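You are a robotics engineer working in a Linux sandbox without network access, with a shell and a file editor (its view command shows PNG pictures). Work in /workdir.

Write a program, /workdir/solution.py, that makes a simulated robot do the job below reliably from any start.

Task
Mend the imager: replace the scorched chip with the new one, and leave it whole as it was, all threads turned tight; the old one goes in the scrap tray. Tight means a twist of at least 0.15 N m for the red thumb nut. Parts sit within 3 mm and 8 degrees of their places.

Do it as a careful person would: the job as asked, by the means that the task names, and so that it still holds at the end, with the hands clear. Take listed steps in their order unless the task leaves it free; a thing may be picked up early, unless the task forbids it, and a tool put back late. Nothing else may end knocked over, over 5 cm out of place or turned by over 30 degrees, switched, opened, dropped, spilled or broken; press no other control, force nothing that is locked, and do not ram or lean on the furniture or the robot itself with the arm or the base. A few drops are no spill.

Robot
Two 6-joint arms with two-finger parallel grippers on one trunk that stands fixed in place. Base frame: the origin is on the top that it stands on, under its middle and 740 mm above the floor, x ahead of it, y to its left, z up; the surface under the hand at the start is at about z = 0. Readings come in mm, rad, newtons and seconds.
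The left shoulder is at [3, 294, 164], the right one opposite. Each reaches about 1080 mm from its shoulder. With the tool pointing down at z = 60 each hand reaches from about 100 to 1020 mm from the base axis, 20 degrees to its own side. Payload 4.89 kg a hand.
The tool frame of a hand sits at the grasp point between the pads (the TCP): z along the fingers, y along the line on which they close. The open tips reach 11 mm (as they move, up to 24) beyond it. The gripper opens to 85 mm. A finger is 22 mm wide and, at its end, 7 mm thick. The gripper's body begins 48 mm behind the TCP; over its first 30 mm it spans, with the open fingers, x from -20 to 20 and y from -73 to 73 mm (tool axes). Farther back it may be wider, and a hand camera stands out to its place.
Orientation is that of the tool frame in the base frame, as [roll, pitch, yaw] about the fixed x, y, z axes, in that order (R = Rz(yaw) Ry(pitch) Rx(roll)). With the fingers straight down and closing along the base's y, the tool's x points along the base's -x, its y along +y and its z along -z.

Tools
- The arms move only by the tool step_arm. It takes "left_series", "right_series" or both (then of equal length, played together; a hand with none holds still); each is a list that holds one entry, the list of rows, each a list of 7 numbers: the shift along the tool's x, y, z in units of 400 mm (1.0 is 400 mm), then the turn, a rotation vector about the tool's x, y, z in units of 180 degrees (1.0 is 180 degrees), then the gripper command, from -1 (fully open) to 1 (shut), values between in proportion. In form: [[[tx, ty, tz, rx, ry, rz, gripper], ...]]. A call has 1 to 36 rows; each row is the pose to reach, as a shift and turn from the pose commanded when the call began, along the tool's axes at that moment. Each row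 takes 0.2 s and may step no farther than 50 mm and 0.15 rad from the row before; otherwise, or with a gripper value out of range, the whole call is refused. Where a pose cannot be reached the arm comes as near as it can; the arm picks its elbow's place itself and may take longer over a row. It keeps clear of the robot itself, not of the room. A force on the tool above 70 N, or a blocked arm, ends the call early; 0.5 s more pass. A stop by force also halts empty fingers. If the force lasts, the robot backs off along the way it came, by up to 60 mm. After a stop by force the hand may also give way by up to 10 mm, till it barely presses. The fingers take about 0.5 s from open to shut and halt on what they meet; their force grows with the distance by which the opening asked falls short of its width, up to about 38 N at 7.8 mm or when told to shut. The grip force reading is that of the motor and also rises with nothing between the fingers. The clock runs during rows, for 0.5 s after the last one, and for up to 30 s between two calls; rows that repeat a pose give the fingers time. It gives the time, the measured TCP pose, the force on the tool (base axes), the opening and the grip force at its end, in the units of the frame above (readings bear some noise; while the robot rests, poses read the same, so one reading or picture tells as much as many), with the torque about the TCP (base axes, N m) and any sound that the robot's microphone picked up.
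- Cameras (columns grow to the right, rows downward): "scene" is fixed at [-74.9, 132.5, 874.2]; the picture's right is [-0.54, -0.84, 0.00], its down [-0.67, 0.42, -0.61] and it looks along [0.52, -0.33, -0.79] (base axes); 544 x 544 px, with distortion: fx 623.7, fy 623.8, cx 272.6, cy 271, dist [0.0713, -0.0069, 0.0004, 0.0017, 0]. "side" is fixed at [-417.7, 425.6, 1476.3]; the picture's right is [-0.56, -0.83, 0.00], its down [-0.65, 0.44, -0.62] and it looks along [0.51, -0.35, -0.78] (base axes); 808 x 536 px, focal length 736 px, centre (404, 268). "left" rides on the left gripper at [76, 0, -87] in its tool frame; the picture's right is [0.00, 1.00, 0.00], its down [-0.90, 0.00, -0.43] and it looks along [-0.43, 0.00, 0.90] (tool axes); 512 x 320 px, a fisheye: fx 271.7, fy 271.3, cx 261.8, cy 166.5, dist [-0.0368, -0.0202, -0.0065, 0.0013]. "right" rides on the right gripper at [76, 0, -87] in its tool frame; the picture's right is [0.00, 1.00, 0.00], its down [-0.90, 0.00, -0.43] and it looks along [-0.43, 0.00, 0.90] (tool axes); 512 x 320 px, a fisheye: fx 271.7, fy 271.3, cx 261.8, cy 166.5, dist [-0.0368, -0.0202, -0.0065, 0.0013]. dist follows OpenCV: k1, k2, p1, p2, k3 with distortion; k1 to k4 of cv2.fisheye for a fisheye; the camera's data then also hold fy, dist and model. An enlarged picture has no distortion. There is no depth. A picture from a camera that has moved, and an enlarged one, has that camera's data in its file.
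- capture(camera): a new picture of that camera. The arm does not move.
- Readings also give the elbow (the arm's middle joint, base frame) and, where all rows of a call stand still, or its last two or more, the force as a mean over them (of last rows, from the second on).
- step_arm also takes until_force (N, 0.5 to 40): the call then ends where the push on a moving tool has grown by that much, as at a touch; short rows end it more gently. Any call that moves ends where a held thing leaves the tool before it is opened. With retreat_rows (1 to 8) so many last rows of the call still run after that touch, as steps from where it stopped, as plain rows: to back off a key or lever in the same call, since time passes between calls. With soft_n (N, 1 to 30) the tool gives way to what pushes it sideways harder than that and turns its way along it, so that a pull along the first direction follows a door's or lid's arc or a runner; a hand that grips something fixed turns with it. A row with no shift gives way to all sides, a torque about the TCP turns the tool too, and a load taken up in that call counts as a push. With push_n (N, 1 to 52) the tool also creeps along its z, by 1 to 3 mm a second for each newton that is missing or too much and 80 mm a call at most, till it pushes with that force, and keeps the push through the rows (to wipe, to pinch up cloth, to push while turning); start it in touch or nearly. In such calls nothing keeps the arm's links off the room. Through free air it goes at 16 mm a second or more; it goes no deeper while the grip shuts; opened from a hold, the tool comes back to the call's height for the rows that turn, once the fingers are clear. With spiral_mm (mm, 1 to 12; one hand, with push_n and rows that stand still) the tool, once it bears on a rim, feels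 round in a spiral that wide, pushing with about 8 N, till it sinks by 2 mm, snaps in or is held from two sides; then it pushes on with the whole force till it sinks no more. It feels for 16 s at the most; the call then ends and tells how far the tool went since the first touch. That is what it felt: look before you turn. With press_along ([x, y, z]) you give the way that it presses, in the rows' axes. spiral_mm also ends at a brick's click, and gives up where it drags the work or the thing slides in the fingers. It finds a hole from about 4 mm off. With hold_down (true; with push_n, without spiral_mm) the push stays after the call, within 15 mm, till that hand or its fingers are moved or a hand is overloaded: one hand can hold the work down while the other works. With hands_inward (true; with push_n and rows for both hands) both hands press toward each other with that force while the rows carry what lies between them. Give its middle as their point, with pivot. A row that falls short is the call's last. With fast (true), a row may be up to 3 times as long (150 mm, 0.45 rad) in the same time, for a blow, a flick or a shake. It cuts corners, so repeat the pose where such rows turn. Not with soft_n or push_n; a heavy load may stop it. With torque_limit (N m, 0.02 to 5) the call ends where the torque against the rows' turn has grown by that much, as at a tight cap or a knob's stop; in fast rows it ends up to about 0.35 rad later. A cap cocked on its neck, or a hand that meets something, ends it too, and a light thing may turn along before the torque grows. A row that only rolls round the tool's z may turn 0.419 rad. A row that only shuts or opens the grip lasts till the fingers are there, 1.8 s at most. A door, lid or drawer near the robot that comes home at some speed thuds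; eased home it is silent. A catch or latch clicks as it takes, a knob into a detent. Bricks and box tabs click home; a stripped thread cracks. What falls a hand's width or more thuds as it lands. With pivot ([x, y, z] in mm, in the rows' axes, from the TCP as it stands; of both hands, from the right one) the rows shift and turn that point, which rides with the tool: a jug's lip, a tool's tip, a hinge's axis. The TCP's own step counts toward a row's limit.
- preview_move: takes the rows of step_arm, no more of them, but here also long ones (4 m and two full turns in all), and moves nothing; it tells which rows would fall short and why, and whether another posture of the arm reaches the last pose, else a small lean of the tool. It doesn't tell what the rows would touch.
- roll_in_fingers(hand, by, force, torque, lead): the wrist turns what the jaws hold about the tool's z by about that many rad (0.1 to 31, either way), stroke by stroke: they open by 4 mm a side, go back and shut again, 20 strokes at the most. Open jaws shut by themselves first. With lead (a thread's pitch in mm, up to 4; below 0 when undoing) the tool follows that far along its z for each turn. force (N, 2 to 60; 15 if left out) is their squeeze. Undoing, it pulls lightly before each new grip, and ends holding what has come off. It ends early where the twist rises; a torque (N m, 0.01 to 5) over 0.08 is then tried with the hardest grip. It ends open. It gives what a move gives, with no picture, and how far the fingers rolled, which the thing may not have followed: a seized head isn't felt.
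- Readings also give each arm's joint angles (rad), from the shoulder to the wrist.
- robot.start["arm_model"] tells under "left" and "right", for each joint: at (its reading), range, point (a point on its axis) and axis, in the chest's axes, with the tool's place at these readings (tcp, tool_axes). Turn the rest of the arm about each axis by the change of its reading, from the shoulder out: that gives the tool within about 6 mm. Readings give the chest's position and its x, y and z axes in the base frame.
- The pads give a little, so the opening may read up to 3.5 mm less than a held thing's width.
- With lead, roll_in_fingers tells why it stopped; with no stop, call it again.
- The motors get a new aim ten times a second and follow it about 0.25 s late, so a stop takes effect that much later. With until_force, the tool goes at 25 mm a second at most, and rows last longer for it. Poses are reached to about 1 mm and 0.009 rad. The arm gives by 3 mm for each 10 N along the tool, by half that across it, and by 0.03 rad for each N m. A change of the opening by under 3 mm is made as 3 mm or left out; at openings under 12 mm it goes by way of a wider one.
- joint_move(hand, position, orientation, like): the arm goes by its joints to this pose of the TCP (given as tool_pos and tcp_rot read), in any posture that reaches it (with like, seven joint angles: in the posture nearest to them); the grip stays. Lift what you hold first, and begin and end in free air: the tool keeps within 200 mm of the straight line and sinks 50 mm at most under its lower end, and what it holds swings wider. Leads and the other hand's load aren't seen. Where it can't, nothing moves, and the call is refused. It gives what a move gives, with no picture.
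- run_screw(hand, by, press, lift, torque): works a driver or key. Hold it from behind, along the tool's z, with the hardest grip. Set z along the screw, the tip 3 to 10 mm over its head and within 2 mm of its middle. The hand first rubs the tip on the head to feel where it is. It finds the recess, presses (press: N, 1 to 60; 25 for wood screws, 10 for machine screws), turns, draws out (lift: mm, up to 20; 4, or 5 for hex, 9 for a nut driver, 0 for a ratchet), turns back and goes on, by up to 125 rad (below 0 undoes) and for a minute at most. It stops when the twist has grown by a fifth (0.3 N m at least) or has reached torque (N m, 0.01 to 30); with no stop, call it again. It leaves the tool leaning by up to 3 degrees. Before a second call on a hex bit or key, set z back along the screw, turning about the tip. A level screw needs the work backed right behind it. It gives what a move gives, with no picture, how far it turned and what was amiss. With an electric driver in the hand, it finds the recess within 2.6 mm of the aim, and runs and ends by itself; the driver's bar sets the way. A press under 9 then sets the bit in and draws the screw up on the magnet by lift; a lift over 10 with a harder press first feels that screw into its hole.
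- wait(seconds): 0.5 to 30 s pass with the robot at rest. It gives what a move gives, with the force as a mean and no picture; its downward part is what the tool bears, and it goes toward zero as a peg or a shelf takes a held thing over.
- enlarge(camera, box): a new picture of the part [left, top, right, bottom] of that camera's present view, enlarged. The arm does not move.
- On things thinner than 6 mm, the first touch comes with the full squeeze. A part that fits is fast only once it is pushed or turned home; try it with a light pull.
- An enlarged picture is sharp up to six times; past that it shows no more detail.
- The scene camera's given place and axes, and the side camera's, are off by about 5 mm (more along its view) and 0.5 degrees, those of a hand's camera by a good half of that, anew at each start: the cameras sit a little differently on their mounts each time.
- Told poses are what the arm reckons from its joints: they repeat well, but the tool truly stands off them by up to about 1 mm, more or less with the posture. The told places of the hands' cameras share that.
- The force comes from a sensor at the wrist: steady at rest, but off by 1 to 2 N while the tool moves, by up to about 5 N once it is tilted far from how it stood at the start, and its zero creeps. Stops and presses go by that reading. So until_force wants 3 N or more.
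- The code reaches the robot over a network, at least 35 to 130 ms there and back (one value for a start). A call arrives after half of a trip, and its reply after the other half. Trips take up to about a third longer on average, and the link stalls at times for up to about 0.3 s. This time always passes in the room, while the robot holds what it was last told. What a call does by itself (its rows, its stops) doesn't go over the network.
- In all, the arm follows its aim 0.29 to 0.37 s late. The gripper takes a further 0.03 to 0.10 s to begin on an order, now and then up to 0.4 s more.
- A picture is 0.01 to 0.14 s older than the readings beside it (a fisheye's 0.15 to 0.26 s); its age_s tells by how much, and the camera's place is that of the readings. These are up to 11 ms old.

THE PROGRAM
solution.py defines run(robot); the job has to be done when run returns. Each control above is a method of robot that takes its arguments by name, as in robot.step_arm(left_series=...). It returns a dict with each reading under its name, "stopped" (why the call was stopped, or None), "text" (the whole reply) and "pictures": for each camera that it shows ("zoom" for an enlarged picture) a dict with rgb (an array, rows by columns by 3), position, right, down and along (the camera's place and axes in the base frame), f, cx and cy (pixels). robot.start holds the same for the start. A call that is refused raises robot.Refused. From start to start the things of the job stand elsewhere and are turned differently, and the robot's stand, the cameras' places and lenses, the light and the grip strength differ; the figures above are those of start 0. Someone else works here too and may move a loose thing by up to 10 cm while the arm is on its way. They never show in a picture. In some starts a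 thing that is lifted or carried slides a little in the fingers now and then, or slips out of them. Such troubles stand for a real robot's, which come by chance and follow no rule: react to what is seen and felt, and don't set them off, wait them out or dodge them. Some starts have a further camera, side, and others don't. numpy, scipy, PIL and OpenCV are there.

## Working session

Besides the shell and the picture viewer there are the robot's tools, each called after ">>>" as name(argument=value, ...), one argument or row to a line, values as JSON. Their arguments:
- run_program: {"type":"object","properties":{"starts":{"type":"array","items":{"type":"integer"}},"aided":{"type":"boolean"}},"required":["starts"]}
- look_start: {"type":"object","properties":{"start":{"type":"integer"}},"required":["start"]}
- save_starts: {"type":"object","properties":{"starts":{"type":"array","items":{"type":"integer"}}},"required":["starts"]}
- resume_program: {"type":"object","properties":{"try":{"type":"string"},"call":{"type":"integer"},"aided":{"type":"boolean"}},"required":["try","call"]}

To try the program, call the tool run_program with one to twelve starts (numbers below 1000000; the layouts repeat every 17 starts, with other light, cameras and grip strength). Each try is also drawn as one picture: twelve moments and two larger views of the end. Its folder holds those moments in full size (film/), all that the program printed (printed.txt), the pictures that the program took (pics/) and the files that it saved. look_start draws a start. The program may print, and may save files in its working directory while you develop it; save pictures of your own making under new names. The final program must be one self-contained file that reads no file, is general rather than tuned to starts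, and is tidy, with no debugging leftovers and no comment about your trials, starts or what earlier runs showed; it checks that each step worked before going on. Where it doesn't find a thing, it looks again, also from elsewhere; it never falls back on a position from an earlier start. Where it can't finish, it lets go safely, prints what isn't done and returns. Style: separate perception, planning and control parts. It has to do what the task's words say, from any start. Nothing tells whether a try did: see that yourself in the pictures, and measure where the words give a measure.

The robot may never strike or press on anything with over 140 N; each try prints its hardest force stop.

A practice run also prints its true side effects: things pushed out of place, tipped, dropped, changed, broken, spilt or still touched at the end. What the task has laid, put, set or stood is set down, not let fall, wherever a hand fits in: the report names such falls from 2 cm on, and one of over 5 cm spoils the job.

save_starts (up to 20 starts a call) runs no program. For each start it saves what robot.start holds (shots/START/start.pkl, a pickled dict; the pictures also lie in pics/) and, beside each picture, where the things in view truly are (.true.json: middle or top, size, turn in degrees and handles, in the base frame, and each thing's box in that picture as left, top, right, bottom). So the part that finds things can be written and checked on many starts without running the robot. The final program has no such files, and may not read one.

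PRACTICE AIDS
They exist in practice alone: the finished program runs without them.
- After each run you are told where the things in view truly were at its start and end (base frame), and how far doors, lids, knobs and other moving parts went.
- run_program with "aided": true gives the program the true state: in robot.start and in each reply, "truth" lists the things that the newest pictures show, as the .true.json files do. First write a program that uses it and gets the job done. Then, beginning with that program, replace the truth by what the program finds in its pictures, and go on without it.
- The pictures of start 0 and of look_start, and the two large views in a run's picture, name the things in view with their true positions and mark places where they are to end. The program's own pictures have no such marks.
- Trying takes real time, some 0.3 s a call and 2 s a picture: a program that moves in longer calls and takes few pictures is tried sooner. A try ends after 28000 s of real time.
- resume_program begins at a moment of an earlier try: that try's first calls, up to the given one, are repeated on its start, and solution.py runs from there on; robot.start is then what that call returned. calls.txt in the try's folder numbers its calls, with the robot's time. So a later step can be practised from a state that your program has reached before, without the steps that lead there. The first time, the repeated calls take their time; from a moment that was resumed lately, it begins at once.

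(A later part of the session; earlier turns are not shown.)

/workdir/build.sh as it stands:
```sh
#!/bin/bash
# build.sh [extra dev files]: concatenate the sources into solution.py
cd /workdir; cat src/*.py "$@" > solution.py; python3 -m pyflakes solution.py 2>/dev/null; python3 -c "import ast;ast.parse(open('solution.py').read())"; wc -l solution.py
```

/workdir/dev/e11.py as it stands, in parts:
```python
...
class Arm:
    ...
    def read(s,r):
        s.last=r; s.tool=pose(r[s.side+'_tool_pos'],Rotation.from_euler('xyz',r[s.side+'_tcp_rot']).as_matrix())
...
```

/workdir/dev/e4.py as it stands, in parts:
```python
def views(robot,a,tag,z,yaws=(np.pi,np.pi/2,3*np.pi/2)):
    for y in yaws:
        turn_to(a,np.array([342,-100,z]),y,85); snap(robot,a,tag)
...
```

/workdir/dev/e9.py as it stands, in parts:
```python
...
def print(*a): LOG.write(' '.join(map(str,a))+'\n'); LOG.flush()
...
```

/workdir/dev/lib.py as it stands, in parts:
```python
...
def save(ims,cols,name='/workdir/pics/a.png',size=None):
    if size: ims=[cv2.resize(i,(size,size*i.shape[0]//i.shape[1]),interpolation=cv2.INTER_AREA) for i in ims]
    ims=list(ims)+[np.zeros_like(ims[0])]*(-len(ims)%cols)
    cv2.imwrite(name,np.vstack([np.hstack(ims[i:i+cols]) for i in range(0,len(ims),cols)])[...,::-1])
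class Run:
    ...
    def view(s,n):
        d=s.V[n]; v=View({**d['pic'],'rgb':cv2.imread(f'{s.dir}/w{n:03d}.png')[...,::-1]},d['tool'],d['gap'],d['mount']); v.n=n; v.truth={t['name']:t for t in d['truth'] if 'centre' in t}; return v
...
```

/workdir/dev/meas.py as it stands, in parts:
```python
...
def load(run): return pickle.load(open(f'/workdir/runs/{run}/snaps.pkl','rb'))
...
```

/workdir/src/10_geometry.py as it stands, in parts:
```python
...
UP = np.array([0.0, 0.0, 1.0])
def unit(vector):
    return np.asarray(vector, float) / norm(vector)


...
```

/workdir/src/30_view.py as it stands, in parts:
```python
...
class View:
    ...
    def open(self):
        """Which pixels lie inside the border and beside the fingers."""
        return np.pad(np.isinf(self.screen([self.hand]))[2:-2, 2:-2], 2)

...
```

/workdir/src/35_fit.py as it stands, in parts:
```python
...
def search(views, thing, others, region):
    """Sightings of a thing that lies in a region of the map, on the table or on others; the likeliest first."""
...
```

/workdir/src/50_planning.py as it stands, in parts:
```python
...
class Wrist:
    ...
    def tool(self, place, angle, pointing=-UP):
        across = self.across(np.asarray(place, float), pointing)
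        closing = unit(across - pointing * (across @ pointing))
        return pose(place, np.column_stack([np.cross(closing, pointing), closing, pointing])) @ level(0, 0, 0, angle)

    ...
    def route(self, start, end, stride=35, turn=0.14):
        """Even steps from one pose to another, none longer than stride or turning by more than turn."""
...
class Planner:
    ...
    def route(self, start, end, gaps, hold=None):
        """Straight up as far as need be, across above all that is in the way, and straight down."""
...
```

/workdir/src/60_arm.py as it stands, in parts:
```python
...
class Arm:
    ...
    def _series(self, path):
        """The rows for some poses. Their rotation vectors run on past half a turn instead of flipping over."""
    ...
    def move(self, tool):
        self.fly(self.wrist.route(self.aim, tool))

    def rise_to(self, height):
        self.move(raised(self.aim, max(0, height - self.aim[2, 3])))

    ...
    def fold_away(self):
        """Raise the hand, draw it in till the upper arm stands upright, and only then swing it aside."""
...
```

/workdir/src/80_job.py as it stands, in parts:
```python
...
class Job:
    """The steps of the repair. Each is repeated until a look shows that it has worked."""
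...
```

>>> run_program(
  starts=[3,4,6,7,8,9,11,12,13,16,18,17],
  aided=true,
)

```text
start 3: the program ran to its end; ended at 1267 s after 602 calls; force stops 0; side effects: none; picture: runs/021_start3/film.png
truly, at the start (base frame, mm): new chip middle [174.0, -108.0, 10.0], turned 105.0 degrees; chip driver board middle [242.0, -182.0, 76.0], turned -45.0 degrees; backing plate middle [242.0, -182.0, 76.0], turned -45.0 degrees; finned chip cooler middle [242.0, -182.0, 90.0], turned -45.0 degrees; red thumb nut middle [216.0, -156.0, 101.0], turned -45.0 degrees; red thumb nut middle [268.0, -209.0, 101.0], turned -45.0 degrees; scrap tray top [449.0, -308.0, 4.0], turned -45.0 degrees; imager leaflet middle [360.0, 95.0, 133.0], turned -37.0 degrees; scrap tray middle [449.0, -308.0, 13.0], turned -45.0 degrees; chip carrier middle [346.0, -382.0, 6.0], turned -45.0 degrees
truly, at the end (base frame, mm): new chip middle [242.0, -182.0, 57.0], turned -45.0 degrees; chip driver board middle [242.0, -183.0, 77.0], turned -45.0 degrees; backing plate middle [242.0, -183.0, 76.0], turned -45.0 degrees; finned chip cooler middle [242.0, -182.0, 90.0], turned -45.0 degrees; red thumb nut middle [216.0, -156.0, 101.0], turned 119.0 degrees; red thumb nut middle [268.0, -209.0, 101.0], turned 93.0 degrees; scorched chip middle [449.0, -307.0, 9.0], turned -15.0 degrees; scrap tray top [449.0, -308.0, 4.0], turned -45.0 degrees; imager leaflet middle [360.0, 95.0, 133.0], turned -37.0 degrees; chip carrier middle [346.0, -382.0, 6.0], turned -45.0 degrees; scrap tray middle [449.0, -308.0, 13.0], turned -45.0 degrees
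new chip: the fingers did not close on the part; trying again
The imager is mended.

start 4: the simulator could not run this start; take another

start 6: the program ran to its end; ended at 687 s after 360 calls; force stops 0; side effects: imager chip is still touched; picture: runs/021_start6/film.png
truly, at the start (base frame, mm): new chip middle [250.0, -391.0, 11.0], turned 85.0 degrees; chip driver board middle [242.0, -112.0, 76.0], turned -45.0 degrees; backing plate middle [242.0, -112.0, 76.0], turned -45.0 degrees; finned chip cooler middle [242.0, -112.0, 90.0], turned -45.0 degrees; red thumb nut middle [216.0, -86.0, 101.0], turned -45.0 degrees; red thumb nut middle [268.0, -138.0, 101.0], turned -45.0 degrees; scorched chip middle [242.0, -112.0, 57.0], turned -45.0 degrees; scrap tray top [449.0, -237.0, 4.0], turned -45.0 degrees; imager leaflet middle [478.0, 73.0, 133.0], turned -52.0 degrees; scrap tray middle [449.0, -237.0, 13.0], turned -45.0 degrees
truly, at the end (base frame, mm): new chip middle [267.0, -392.0, 9.0], turned 87.0 degrees; contact frame middle [371.0, -61.0, 4.0], turned -45.0 degrees; chip driver board middle [392.0, -388.0, 7.0], turned -45.0 degrees; backing plate middle [308.0, -276.0, 4.0], turned -45.0 degrees; finned chip cooler middle [206.0, 62.0, 10.0], turned -45.0 degrees; red thumb nut middle [291.0, -20.0, 16.0], turned 5.0 degrees; red thumb nut middle [122.0, -136.0, 16.0], turned 6.0 degrees; scorched chip middle [450.0, -238.0, 9.0], turned 15.0 degrees; scrap tray top [449.0, -237.0, 4.0], turned -45.0 degrees; chip carrier middle [226.0, -350.0, 6.0], turned -47.0 degrees; scrap tray middle [449.0, -237.0, 13.0], turned -45.0 degrees; imager leaflet middle [478.0, 73.0, 133.0], turned -52.0 degrees
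new chip: the fingers did not close on the part; trying again
new chip: the arm could not reach a pose; trying again
new chip: the arm could not reach a pose; trying again
new chip: the arm could not reach a pose; trying again
new chip: the arm could not reach a pose; trying again
new chip: the arm could not reach a pose; trying again
new chip: the arm could not reach a pose; trying again
new chip: the arm could not reach a pose; trying again
new chip: the arm could not reach a pose; trying again
new chip: the arm could not reach a pose; trying again
Stopped: the new chip could not be brought to its place. Not done: fit the new chip; fit the contact frame; fit the driver board; fit the backing plate; fit the cooler; screw on the thumb nut; screw on the thumb nut; turn the thumb nuts tight.
The hand could not be drawn clear: the arm could not reach a pose

start 7: the simulator could not run this start; take another

start 8: the program ran to its end; ended at 1291 s after 608 calls; force stops 0; side effects: none; picture: runs/021_start8/film.png
truly, at the start (base frame, mm): new chip middle [123.0, -272.0, 5.0], turned 160.0 degrees; contact frame middle [206.0, -147.0, 66.0], turned -45.0 degrees; chip driver board middle [206.0, -147.0, 76.0], turned -45.0 degrees; backing plate middle [206.0, -147.0, 76.0], turned -45.0 degrees; finned chip cooler middle [206.0, -147.0, 90.0], turned -45.0 degrees; red thumb nut middle [180.0, -121.0, 101.0], turned -45.0 degrees; red thumb nut middle [233.0, -173.0, 101.0], turned -45.0 degrees; scorched chip middle [206.0, -147.0, 57.0], turned -45.0 degrees; scrap tray top [414.0, -272.0, 4.0], turned -45.0 degrees; imager leaflet middle [443.0, 13.0, 133.0], turned -59.0 degrees; scrap tray middle [414.0, -272.0, 13.0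], turned -45.0 degrees
truly, at the end (base frame, mm): new chip middle [206.0, -147.0, 57.0], turned 136.0 degrees; contact frame middle [206.0, -146.0, 66.0], turned -45.0 degrees; chip driver board middle [207.0, -147.0, 77.0], turned -46.0 degrees; backing plate middle [206.0, -147.0, 76.0], turned -45.0 degrees; finned chip cooler middle [207.0, -147.0, 90.0], turned -45.0 degrees; red thumb nut middle [180.0, -121.0, 101.0], turned 123.0 degrees; red thumb nut middle [233.0, -173.0, 101.0], turned 70.0 degrees; scorched chip middle [414.0, -273.0, 9.0], turned 15.0 degrees; scrap tray top [414.0, -272.0, 4.0], turned -45.0 degrees; imager leaflet middle [443.0, 13.0, 133.0], turned -59.0 degrees; chip carrier middle [311.0, -347.0, 6.0], turned -45.0 degrees; scrap tray middle [414.0, -272.0, 13.0], turned -45.0 degrees
The imager is mended.

start 9: the program ran to its end; ended at 1298 s after 638 calls; force stops 0; side effects: none; picture: runs/021_start9/film.png
truly, at the start (base frame, mm): new chip middle [222.0, -331.0, 5.0], turned 100.0 degrees; chip driver board middle [242.0, -182.0, 76.0], turned -45.0 degrees; backing plate middle [242.0, -182.0, 76.0], turned -45.0 degrees; finned chip cooler middle [242.0, -182.0, 90.0], turned -45.0 degrees; red thumb nut middle [216.0, -156.0, 101.0], turned -45.0 degrees; red thumb nut middle [268.0, -209.0, 101.0], turned -45.0 degrees; scrap tray top [449.0, -308.0, 4.0], turned -45.0 degrees; imager leaflet middle [398.0, 57.0, 133.0], turned -32.0 degrees; chip carrier middle [346.0, -382.0, 6.0], turned -45.0 degrees; scrap tray middle [449.0, -308.0, 13.0], turned -45.0 degrees
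truly, at the end (base frame, mm): new chip middle [242.0, -183.0, 57.0], turned 136.0 degrees; chip driver board middle [242.0, -183.0, 77.0], turned -45.0 degrees; backing plate middle [242.0, -182.0, 76.0], turned -45.0 degrees; finned chip cooler middle [242.0, -182.0, 90.0], turned -45.0 degrees; red thumb nut middle [216.0, -156.0, 101.0], turned 121.0 degrees; red thumb nut middle [268.0, -209.0, 101.0], turned 93.0 degrees; scorched chip middle [449.0, -308.0, 9.0], turned -15.0 degrees; scrap tray top [449.0, -308.0, 4.0], turned -45.0 degrees; imager leaflet middle [398.0, 57.0, 133.0], turned -32.0 degrees; chip carrier middle [346.0, -382.0, 6.0], turned -45.0 degrees; scrap tray middle [449.0, -308.0, 13.0], turned -45.0 degrees
The imager is mended.

start 11: the program ran to its end; ended at 1265 s after 586 calls; force stops 0; side effects: none; picture: runs/021_start11/film.png
truly, at the start (base frame, mm): new chip middle [411.0, -457.0, 5.0], turned 115.0 degrees; chip driver board middle [242.0, -182.0, 76.0], turned -45.0 degrees; backing plate middle [242.0, -182.0, 76.0], turned -45.0 degrees; finned chip cooler middle [242.0, -182.0, 90.0], turned -45.0 degrees; red thumb nut middle [216.0, -156.0, 101.0], turned -45.0 degrees; red thumb nut middle [268.0, -209.0, 101.0], turned -45.0 degrees; scrap tray top [449.0, -308.0, 4.0], turned -45.0 degrees; imager leaflet middle [302.0, 49.0, 133.0], turned -51.0 degrees; chip carrier middle [346.0, -382.0, 6.0], turned -45.0 degrees; scrap tray middle [449.0, -308.0, 13.0], turned -45.0 degrees
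truly, at the end (base frame, mm): new chip middle [242.0, -182.0, 57.0], turned 135.0 degrees; chip driver board middle [242.0, -183.0, 77.0], turned -45.0 degrees; backing plate middle [241.0, -182.0, 76.0], turned -45.0 degrees; finned chip cooler middle [242.0, -182.0, 90.0], turned -45.0 degrees; red thumb nut middle [216.0, -156.0, 101.0], turned 115.0 degrees; red thumb nut middle [268.0, -209.0, 101.0], turned 101.0 degrees; scorched chip middle [450.0, -308.0, 9.0], turned -15.0 degrees; scrap tray top [449.0, -308.0, 4.0], turned -45.0 degrees; imager leaflet middle [302.0, 49.0, 133.0], turned -51.0 degrees; chip carrier middle [346.0, -382.0, 6.0], turned -45.0 degrees; scrap tray middle [449.0, -308.0, 13.0], turned -45.0 degrees
The imager is mended.

start 12: the simulator could not run this start; take another

start 13: the program ran to its end; ended at 1416 s after 682 calls; force stops 0; side effects: none; picture: runs/021_start13/film.png
truly, at the start (base frame, mm): new chip middle [214.0, -385.0, 5.0], turned -41.0 degrees; chip driver board middle [242.0, -182.0, 76.0], turned -45.0 degrees; backing plate middle [242.0, -182.0, 76.0], turned -45.0 degrees; finned chip cooler middle [242.0, -182.0, 90.0], turned -45.0 degrees; red thumb nut middle [216.0, -156.0, 101.0], turned -45.0 degrees; red thumb nut middle [268.0, -209.0, 101.0], turned -45.0 degrees; scrap tray top [449.0, -308.0, 4.0], turned -45.0 degrees; imager leaflet middle [324.0, 52.0, 133.0], turned -26.0 degrees; chip carrier middle [346.0, -382.0, 6.0], turned -45.0 degrees; scrap tray middle [449.0, -308.0, 13.0], turned -45.0 degrees
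truly, at the end (base frame, mm): new chip middle [242.0, -182.0, 57.0], turned -44.0 degrees; chip driver board middle [242.0, -183.0, 77.0], turned -45.0 degrees; backing plate middle [242.0, -182.0, 76.0], turned -46.0 degrees; finned chip cooler middle [242.0, -182.0, 90.0], turned -45.0 degrees; red thumb nut middle [216.0, -156.0, 101.0], turned 127.0 degrees; red thumb nut middle [268.0, -209.0, 101.0], turned -26.0 degrees; scorched chip middle [450.0, -309.0, 9.0], turned -15.0 degrees; scrap tray top [449.0, -308.0, 4.0], turned -45.0 degrees; imager leaflet middle [324.0, 52.0, 133.0], turned -26.0 degrees; chip carrier middle [346.0, -382.0, 6.0], turned -45.0 degrees; scrap tray middle [449.0, -308.0, 13.0], turned -45.0 degrees
driver board: the part slipped out of the fingers; trying again
contact frame: the part slipped out of the fingers; trying again
contact frame: the fingers met something on their way down; trying again
contact frame: the fingers met something on their way down; trying again
The imager is mended.

start 16: the program ran to its end; ended at 1269 s after 612 calls; force stops 0; side effects: none; picture: runs/021_start16/film.png
truly, at the start (base frame, mm): new chip middle [436.0, -447.0, 5.0], turned 3.0 degrees; contact frame middle [242.0, -182.0, 66.0], turned -45.0 degrees; chip driver board middle [242.0, -182.0, 76.0], turned -45.0 degrees; backing plate middle [242.0, -182.0, 76.0], turned -45.0 degrees; finned chip cooler middle [242.0, -182.0, 90.0], turned -45.0 degrees; red thumb nut middle [216.0, -156.0, 101.0], turned -45.0 degrees; red thumb nut middle [268.0, -209.0, 101.0], turned -45.0 degrees; scorched chip middle [242.0, -182.0, 57.0], turned -45.0 degrees; scrap tray top [449.0, -308.0, 4.0], turned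 -45.0 degrees; imager leaflet middle [329.0, 14.0, 133.0], turned -57.0 degrees; chip carrier middle [346.0, -382.0, 6.0], turned -45.0 degrees; scrap tray middle [449.0, -308.0, 13.0], turned -45.0 degrees
truly, at the end (base frame, mm): new chip middle [242.0, -183.0, 57.0], turned -45.0 degrees; contact frame middle [242.0, -183.0, 66.0], turned -46.0 degrees; chip driver board middle [242.0, -182.0, 77.0], turned -45.0 degrees; backing plate middle [242.0, -182.0, 76.0], turned -45.0 degrees; finned chip cooler middle [242.0, -182.0, 90.0], turned -45.0 degrees; red thumb nut middle [216.0, -156.0, 101.0], turned 159.0 degrees; red thumb nut middle [268.0, -209.0, 101.0], turned 83.0 degrees; scorched chip middle [450.0, -308.0, 9.0], turned -15.0 degrees; scrap tray top [449.0, -308.0, 4.0], turned -45.0 degrees; imager leaflet middle [350.0, 26.0, 133.0], turned -51.0 degrees; chip carrier middle [346.0, -382.0, 6.0], turned -45.0 degrees; scrap tray middle [449.0, -308.0, 13.0], turned -45.0 degrees
The imager is mended.

start 18: the simulator could not run this start; take another

start 17: the program ran to its end; ended at 1369 s after 640 calls; force stops 0; side effects: none; picture: runs/021_start17/film.png
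truly, at the start (base frame, mm): new chip middle [271.0, -152.0, 9.0], turned 52.0 degrees; chip driver board middle [342.0, -100.0, 76.0], turned -90.0 degrees; backing plate middle [342.0, -100.0, 76.0], turned -90.0 degrees; finned chip cooler middle [342.0, -100.0, 90.0], turned -90.0 degrees; red thumb nut middle [342.0, -63.0, 101.0], turned -90.0 degrees; red thumb nut middle [342.0, -137.0, 101.0], turned -90.0 degrees; scrap tray top [400.0, -335.0, 4.0], turned -90.0 degrees; imager leaflet middle [643.0, -51.0, 133.0], turned -82.0 degrees; scrap tray middle [400.0, -335.0, 13.0], turned -90.0 degrees
truly, at the end (base frame, mm): new chip middle [342.0, -100.0, 57.0], turned 90.0 degrees; chip driver board middle [343.0, -100.0, 77.0], turned -90.0 degrees; backing plate middle [342.0, -100.0, 76.0], turned -90.0 degrees; finned chip cooler middle [343.0, -100.0, 90.0], turned -90.0 degrees; red thumb nut middle [342.0, -63.0, 101.0], turned 92.0 degrees; red thumb nut middle [342.0, -137.0, 101.0], turned 56.0 degrees; scorched chip middle [400.0, -335.0, 9.0], turned 180.0 degrees; scrap tray top [400.0, -335.0, 4.0], turned -90.0 degrees; imager leaflet middle [643.0, -51.0, 133.0], turned -82.0 degrees; chip carrier middle [275.0, -315.0, 6.0], turned -90.0 degrees; scrap tray middle [400.0, -335.0, 13.0], turned -90.0 degrees
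backing plate: the fingers did not close on the part; trying again
The imager is mended.
```

```bash
cd /workdir; ls runs | grep 021; for s in 4 7 12 18; do ls runs/021_start$s 2>/dev/null | head -3; tail -2 runs/021_start$s/log.txt; done; free -g; nproc; grep -n "== 8" -A40 runs/021_start6/log.txt | cut -c1-260
```

```text
021_start11
021_start12
021_start13
021_start16
021_start17
021_start18
021_start3
021_start4
021_start6
021_start7
021_start8
021_start9
log.txt
pics
printed.txt
  55.4 examine -> scrap tray w8 [388.5 -272.6 -0.0 yaw 68 tilt 0.0] m 0.83 err [ 0.5  0.4 -0.5] T yaw -112.0 tilt 0 
  55.4 search -> new chip w[0, 1, 2, 3, 4, 5, 6, 7] [178.5 -53.7 -0.5 yaw 63 tilt 2.3] 0.72 cpu 3.8
log.txt
pics
printed.txt
  25.1 search -> imager w[0, 1, 2, 3] [241.2 -181.4 0.0 yaw -45 tilt 0.0] 0.70 cpu 3.1
  25.1 calibrate -> [3.4 0.9 2.1] [ 0.0034 -0.0039  0.0013] [241.7 -182.5 0.0 yaw -45 tilt 0.0] 
log.txt
pics
printed.txt
  24.7 search -> imager w[0, 1, 2, 3] [242.2 -182.1 -0.0 yaw -45 tilt 0.0] 0.74 cpu 3.1
  24.7 calibrate -> [0.7 0.5 1.2] [-0.      0.0009  0.0004] [242.2 -182.6 0.0 yaw 135 tilt 0.0] 
log.txt
pics
printed.txt
  24.4 search -> imager w[0, 1, 2, 3] [169.6 -109.2 0.0 yaw -45 tilt 0.0] 0.71 cpu 3.3
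  24.4 calibrate -> [-0.9  0.2  4.4] [ 0.0036  0.0061 -0.001 ] [171.3 -112.2 0.0 yaw -45 tilt 0.0] 
               total        used        free      shared  buff/cache   available
Mem:               3           0           3           0           0           3
Swap:              0           0           0
2
65: 605.4 == 8 fit the new chip call 292
66- 615.1  search -> new chip w[49, 50] [249.1 -390.4 5.7 yaw -95 tilt 12.7] 0.89 
67- 615.1 examine -> new chip w50 [249.3 -390.3 5.8 yaw 85 tilt 11.7] m 0.89 err [-0.1 -0.1 -0.5] T yaw 85.0 tilt 13 
68- 615.1  preview no right hand would fall short: row 3 (row 3: the arm would meet the robot's body; short by 4.0 mm and 0.0 rad; no clear posture reaches the last pose from here; it does with the tool turned by [0.017, 0.262, 0.035] rad about the base axes)
69- 615.1  preview no right hand would fall short: row 8, 9 (row 8: the arm would meet the robot's body; short by 5.0 mm and 0.524 rad; no clear posture reaches the last pose from here; it does with the tool turned by [-0.192, -0.175, 0.0] rad about the base a
70- 615.1  preview no right hand would fall short: row 3 (row 3: the arm would meet the robot's body; short by 5.0 mm and 0.0 rad; no clear posture reaches the last pose from here; it does with the tool turned by [0.017, 0.262, 0.017] rad about the base axes)
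71- 615.1  preview no right hand would fall short: row 9 (row 9: the arm would meet the robot's body; short by 5.0 mm and 0.0 rad; no clear posture reaches the last pose from here; it does with the tool turned by [-0.192, -0.175, 0.017] rad about the base axes
72- 615.1  preview no right hand would fall short: row 2 (row 2: the arm would meet the robot's body; short by 6.0 mm and 0.105 rad; another posture of the arm reaches the last pose)
73- 615.1  preview no right hand would fall short: row 7, 8, 9 (row 7: the arm would meet the robot's body; short by 5.0 mm and 0.454 rad; another posture of the arm reaches the last pose)
74- 615.1 choose_grasp -> (0, 0, 6) turn 0.0 tool [253.0 -394.7 33.5 yaw 85 tilt 11.7v] q7 0.9 
75- 631.8   close_on !! the fingers did not close on the part
76- 631.8  pick !! the fingers did not close on the part
77- 639.4  search -> new chip w[51, 52] [267.5 -390.7 4.6 yaw 87 tilt 11.4] 0.93 
78- 639.4 examine -> new chip w52 [267.5 -390.7 4.6 yaw 87 tilt 11.4] m 0.93 err [-0.2  0.4  0.4] T yaw 87.0 tilt 10 
79- 639.4  preview no right hand would fall short: row 6 (row 6: the arm would meet the robot's body; short by 11.0 mm and 0.0 rad; no clear posture reaches the last pose from here; it does with the tool turned by [0.017, 0.262, 0.052] rad about the base axes)
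80- 639.4  preview no right hand would fall short: row 3 (row 3: the arm would meet the robot's body; short by 11.0 mm and 0.0 rad; no clear posture reaches the last pose from here; it does with the tool turned by [-0.192, -0.175, -0.017] rad about the base ax
81- 639.4  preview no right hand would fall short: row 6 (row 6: the arm would meet the robot's body; short by 14.0 mm and 0.0 rad; no clear posture reaches the last pose from here; it does with the tool turned by [0.017, 0.262, 0.017] rad about the base axes)
82- 639.4  preview no right hand would fall short: row 3 (row 3: the arm would meet the robot's body; short by 14.0 mm and 0.0 rad; no clear posture reaches the last pose from here; it does with the tool turned by [-0.192, -0.175, 0.0] rad about the base axes)
83- 639.4  preview no right hand would fall short: row 6 (row 6: the arm would meet the robot's body; short by 5.0 mm and 0.0 rad; no clear posture reaches the last pose from here; it does with the tool turned by [0.017, 0.244, 0.07] rad about the base axes)
84- 639.4  preview no right hand would fall short: row 3 (row 3: the arm would meet the robot's body; short by 5.0 mm and 0.0 rad; no clear posture reaches the last pose from here; it does with the tool turned by [-0.175, 0.192, 0.07] rad about the base axes)
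85- 639.4  preview no right hand would fall short: row 6 (row 6: the arm would meet the robot's body; short by 10.0 mm and 0.0 rad; no clear posture reaches the last pose from here; it does with the tool turned by [0.017, 0.262, 0.052] rad about the base axes)
86- 639.4  preview no right hand would fall short: row 3 (row 3: the arm would meet the robot's body; short by 10.0 mm and 0.0 rad; no clear posture reaches the last pose from here; it does with the tool turned by [-0.192, -0.175, -0.017] rad about the base ax
87- 639.4  preview no right hand would fall short: row 6 (row 6: the arm would meet the robot's body; short by 13.0 mm and 0.0 rad; no clear posture reaches the last pose from here; it does with the tool turned by [0.017, 0.262, 0.017] rad about the base axes)
88- 639.4  preview no right hand would fall short: row 3 (row 3: the arm would meet the robot's body; short by 13.0 mm and 0.0 rad; no clear posture reaches the last pose from here; it does with the tool turned by [-0.192, -0.175, 0.0] rad about the base axes)
89- 639.4 choose_grasp -> (0, 0, 6) turn 0.0 tool [269.0 -396.6 33.3 yaw 87 tilt 16.9v] q7 0.8 
90- 654.7  find_in_hand -> w53 m 0.95 d [0.7 0.4 3.6] [ 0.001 -0.043 -0.001] err [-0.1  0.7  0.4] T yaw 87.0 tilt 10 
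91- 657.9  # 332 STOP  [268.8, -398.0, 64.3] gap 30.8 F [0.3, 0.4, -0.8] 
92- 657.9  pick !! the arm could not reach a pose
93- 659.2 choose_target -> [158.0 4.0 0.0 yaw -45 tilt 0.0] False tool [156.5 6.1 32.8 yaw -45 tilt 8.2v] 
94- 660.7  # 335 STOP  [268.8, -397.9, 64.2] gap 30.8 F [0.3, 0.3, -0.9] 
95- 660.7  put !! the arm could not reach a pose
96- 662.0 choose_target -> [158.0 4.0 0.0 yaw -45 tilt 0.0] False tool [156.5 6.1 32.8 yaw -45 tilt 8.2v] 
97- 663.5  # 338 STOP  [268.8, -397.9, 64.2] gap 30.8 F [0.4, 0.4, -0.7] 
98- 663.5  put !! the arm could not reach a pose
99- 664.8 choose_target -> [158.0 4.0 0.0 yaw -45 tilt 0.0] False tool [156.5 6.1 32.8 yaw -45 tilt 8.2v] 
100- 666.5  # 341 STOP  [268.8, -397.9, 64.2] gap 30.8 F [0.4, 0.3, -0.7] 
101- 666.5  put !! the arm could not reach a pose
102- 667.9 choose_target -> [158.0 4.0 0.0 yaw -45 tilt 0.0] False tool [156.5 6.1 32.8 yaw -45 tilt 8.2v] 
103- 669.6  # 344 STOP  [268.8, -397.9, 64.2] gap 30.8 F [0.2, 0.2, -0.8] 
104- 669.6  put !! the arm could not reach a pose
105- 671.0 choose_target -> [158.0 4.0 0.0 yaw -45 tilt 0.0] False tool [156.5 6.1 32.8 yaw -45 tilt 8.2v] 
```

```bash
cd /workdir; grep -n "== 8" -A16 runs/021_start3/log.txt | cut -c1-200; sed -n 292,318p runs/021_start6/calls.txt | cut -c1-220; ls runs/021_start6 | head -30; ls runs/021_start6/film
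```

```text
63: 556.2 == 8 fit the new chip call 271
64- 566.8  search -> new chip w[44, 45] [174.6 -108.9 5.1 yaw 105 tilt 10.2] 0.88 
65- 566.8 examine -> new chip w45 [174.6 -108.9 5.1 yaw 105 tilt 10.2] m 0.88 err [ 0.  -0.3 -0.1] T yaw 105.0 tilt 12 
66- 566.8 choose_grasp -> (0, 0, 6) turn 0.0 tool [171.3 -105.5 31.5 yaw -75 tilt 10.2v] q7 -0.9 
67- 581.2   close_on !! the fingers did not close on the part
68- 581.2  pick !! the fingers did not close on the part
69- 588.3  search -> new chip w[46, 47] [103.5 -92.2 0.7 yaw 104 tilt 1.1] 0.86 
70- 588.3 examine -> new chip w47 [103.5 -92.0 0.0 yaw 104 tilt 0.0] m 0.91 err [-0.5 -0.  -0.1] T yaw 104.0 tilt 0 
71- 597.4 examine -> new chip w49 [103.8 -92.3 0.0 yaw 104 tilt 0.0] m 0.91 err [-0.2 -0.3 -0.1] T yaw 104.0 tilt 0 
72- 597.4 choose_grasp -> (0, 0, 6) turn 0.0 tool [103.8 -92.3 26.8 yaw -76 tilt 0.0v] q7 -0.8 
73- 605.2  find_in_hand -> w50 m 0.91 d [ 0.6  0.1 -1.5] [-0.     0.047  0.001] err [ 0.1 -0.5  1.4] T yaw 104.0 tilt 0 
74- 608.9 choose_target -> [241.6 -182.5 52.0 yaw 135 tilt 0.0] True tool [241.3 -182.4 77.4 yaw 135 tilt 2.7v] 
75- 614.7  find_in_hand -> w51 m 0.85 d [-0.3 -0.4  2. ] [ 0.001 -0.056  0.001] err [ 0.  -0.7 -0.2] T yaw -45.0 tilt 3 
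76- 621.6  fit -> [0.1 0.1 0.1] 0.006 F [0.35, 0.43, 0.3] 
77- 632.3 examine -> new chip w53 [241.6 -182.2 51.7 yaw 135 tilt 1.4] m 0.89 err [-0.3 -0.2 -0.4] T yaw -45.0 tilt 0 
78- 632.3 == 9 fit the contact frame call 314
79- 640.9 examine -> contact frame w55 [352.0 -113.9 -0.0 yaw -45 tilt 0.0] m 0.93 err [-0.   0.1 -0. ] T yaw -45.0 tilt 0 
292 605.6 s enlarge
293 606.2 s preview_move
294 609.8 s step_arm
295 610.1 s enlarge
296 610.7 s preview_move
297 615.1 s step_arm
298 615.4 s enlarge
299 618.5 s preview_move
300 618.8 s preview_move
301 619.1 s preview_move
302 619.4 s preview_move
303 619.6 s preview_move
304 620.0 s preview_move
305 620.3 s preview_move
306 622.9 s step_arm
307 626.1 s step_arm
308 627.9 s step_arm
309 630.1 s step_arm
310 631.8 s step_arm
311 632.2 s preview_move
312 634.3 s step_arm
313 634.6 s enlarge
314 635.0 s preview_move
315 639.4 s step_arm
316 639.6 s enlarge
317 642.0 s preview_move
318 642.3 s preview_move
calls.txt
film
film.png
log.txt
pics
printed.txt
solution.py
state00.pkl
state01.pkl
state02.pkl
state03.pkl
state04.pkl
state05.pkl
state06.pkl
state07.pkl
state08.pkl
views.pkl
w000.png
w001.png
w002.png
w003.png
w004.png
w005.png
w006.png
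w007.png
w008.png
w009.png
w010.png
w011.png
w012.png
00_0s.png
01_27s.png
02_79s.png
03_105s.png
04_132s.png
05_167s.png
06_220s.png
07_275s.png
08_343s.png
09_430s.png
10_561s.png
11_687s.png
```

```bash
cd /workdir; cat > dev/t1.py <<'E'
exec(open('/workdir/dev/lib.py').read())
R=Run('021_start6'); ims=[R.view(n).rgb.astype('u1') for n in (49,50,51,52,53)]
save(ims,3,size=420)
E
python3 dev/t1.py
```

```text
(no output)
```

View /workdir/pics/a.png

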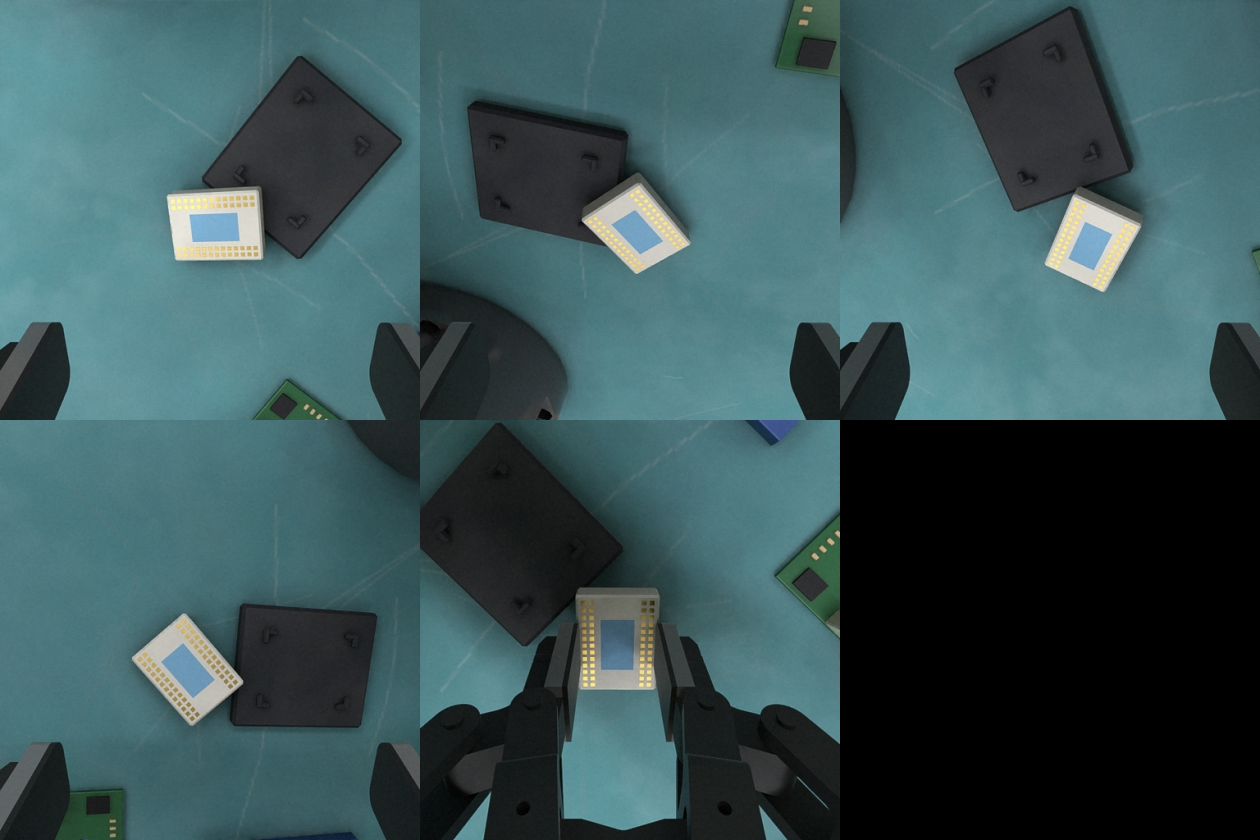

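```bash
cd /workdir; cat > dev/exp2.py <<'E'
import re
def _run(robot):
    job = Job(robot); a = job.arm; w = a.wrist
    job.idle_arm.fold_away()
    print('len', w.length, 'offset', w.offset, 'base', w.base)
    a.rise_to(340); a.move(w.tool((420, -350, 300), 0))
    for heading in (-0.3,):
      out = np.array([np.cos(heading), np.sin(heading), 0]); side = np.cross(UP, out)
      for lean, sidelean in ((0, 0), (0.3, 0), (0.7, 0), (-0.3, 0), (-0.7, 0), (0, 0.3), (0, -0.3), (0, 0.7), (0, -0.7)):
        pointing = unit(-UP + np.tan(lean) * out + np.tan(sidelean) * side)
        for ang in (0, 1.57, -1.57, 2.7):
            res = []
            for z in (30, 70, 130, 200, 300):
                wr = lambda r: w.tool(np.append(w.base, z) + r * out + w.length * pointing * (1, 1, 0), ang, pointing)
                rooms = np.arange(330, 120, -8)
                lead = w.route(a.aim, wr(340), 150, 0.5)
                t = robot._r.preview_move(**a._series(lead + [wr(r) for r in rooms]))['text']
                m = re.search(r'\(row (\d+): (.*?);', t)
                res.append('ok' if not m else f"{rooms[max(0,int(m[1]) - len(lead) - 1)]}{'' if 'body' in m[2] else m[2][:8]}")
            print(lean, sidelean, ang, res)
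E
./build.sh dev/wrap.py dev/exp2.py
```

```text
1700 solution.py
```

>>> run_program(
  starts=[6],
)

```text
start 6: the program ran to its end; ended at 23 s after 185 calls; force stops 0; side effects: none; picture: runs/022_start6/film.png
truly, at the start (base frame, mm): new chip middle [250.0, -391.0, 11.0], turned 85.0 degrees; chip driver board middle [242.0, -112.0, 76.0], turned -45.0 degrees; backing plate middle [242.0, -112.0, 76.0], turned -45.0 degrees; finned chip cooler middle [242.0, -112.0, 90.0], turned -45.0 degrees; red thumb nut middle [216.0, -86.0, 101.0], turned -45.0 degrees; red thumb nut middle [268.0, -138.0, 101.0], turned -45.0 degrees; scorched chip middle [242.0, -112.0, 57.0], turned -45.0 degrees; scrap tray top [449.0, -237.0, 4.0], turned -45.0 degrees; imager leaflet middle [478.0, 73.0, 133.0], turned -52.0 degrees; scrap tray middle [449.0, -237.0, 13.0], turned -45.0 degrees
truly, at the end (base frame, mm): new chip middle [250.0, -391.0, 11.0], turned 85.0 degrees; chip driver board middle [242.0, -112.0, 76.0], turned -45.0 degrees; backing plate middle [242.0, -112.0, 76.0], turned -45.0 degrees; finned chip cooler middle [242.0, -112.0, 90.0], turned -45.0 degrees; red thumb nut middle [216.0, -86.0, 101.0], turned -45.0 degrees; red thumb nut middle [268.0, -138.0, 101.0], turned -45.0 degrees; scorched chip middle [242.0, -112.0, 57.0], turned -45.0 degrees; scrap tray top [449.0, -237.0, 4.0], turned -45.0 degrees; scrap tray middle [449.0, -237.0, 13.0], turned -45.0 degrees; chip carrier middle [227.0, -350.0, 6.0], turned -47.0 degrees; imager leaflet middle [478.0, 73.0, 133.0], turned -52.0 degrees
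len 242.1 offset 134.06556000000003 base [  60. -420.]
0 0 0 ['242', '218', '202', '178', '178']
0 0 1.57 ['242', '202', '202', '186', '178']
0 0 -1.57 ['242', '202', '202', '186', '178']
0 0 2.7 ['242', '194', '186', '178', '178']
0.3 0 0 ['258', '234', '186', '186', '178']
0.3 0 1.57 ['258', '234', '178', '186', '178']
0.3 0 -1.57 ['258', '234', '178', '186', '178']
0.3 0 2.7 ['258', '234', '178', '186', '178']
0.7 0 0 ['258', '258', '234', '178', '178']
0.7 0 1.57 ['258', '258', '234', '178', '178']
0.7 0 -1.57 ['258', '258', '234', '178', '178']
0.7 0 2.7 ['258', '258', '234', '178', '178']
-0.3 0 0 ['250', '242', '210', '202', '170']
-0.3 0 1.57 ['226', '234', '242', '218', '170']
-0.3 0 -1.57 ['226', '234', '242', '218', '170']
-0.3 0 2.7 ['226', '210', '218', '210', '170']
-0.7 0 0 ['266', '266', '258', '266', '170']
-0.7 0 1.57 ['298', '266', '282', '274', '170']
-0.7 0 -1.57 ['298', '266', '282', '274', '170']
-0.7 0 2.7 ['250', '258', '274', '266', '170']
0 0.3 0 ['234', '234', '210', '194', '170']
0 0.3 1.57 ['234', '218', '226', '202', '170']
0 0.3 -1.57 ['234', '218', '226', '202', '170']
0 0.3 2.7 ['234', '210', '194', '186', '170']
0 -0.3 0 ['258', '226', '186', '186', '178']
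0 -0.3 1.57 ['258', '226', '178', '186', '178']
0 -0.3 -1.57 ['258', '226', '178', '186', '178']
0 -0.3 2.7 ['258', '226', '178', '186', '178']
0 0.7 0 ['242', '226', '218', '218', '170']
0 0.7 1.57 ['242', '218', '210', '178', '170']
0 0.7 -1.57 ['242', '218', '218', '194', '170']
0 0.7 2.7 ['242', '218', '210', '202', '170']
0 -0.7 0 ['274', '266', '234', '178', '178']
0 -0.7 1.57 ['274', '266', '234', '178', '178']
0 -0.7 -1.57 ['274', '266', '234', '178', '178']
0 -0.7 2.7 ['274', '266', '234', '178', '178']
```

```bash
cd /workdir; cat > dev/t_moved.py <<'E'
import pickle,sys,glob,numpy as np
for d in sorted(glob.glob('/workdir/runs/'+sys.argv[1]+'*')):
    try: V=pickle.load(open(d+'/views.pkl','rb'))
    except Exception: continue
    last={}
    for n,v in enumerate(V):
        for t in v['truth']:
            if 'centre' in t and t['name'] in ('imager leaflet','chip carrier','scrap tray'):
                c=np.array(t['centre']); k=t['name']
                if k in last and (np.linalg.norm(c-last[k][0])>1.8): print(d[-11:],k,'moved',last[k][0],last[k][2],'->',c,t['yaw'],'between views',last[k][1],n,'calls',V[last[k][1]]['call'],v['call'])
                last[k]=(c,n,t['yaw'])
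E
python3 dev/t_moved.py 021; python3 dev/t_moved.py 017; python3 dev/t_moved.py 015
```

```text
021_start16 imager leaflet moved [329.  14. 133.] -57.0 -> [349.  23. 133.] -52.0 between views 29 30 calls 214 218
021_start16 imager leaflet moved [349.  23. 133.] -52.0 -> [350.  26. 133.] -51.0 between views 58 59 calls 334 337
```

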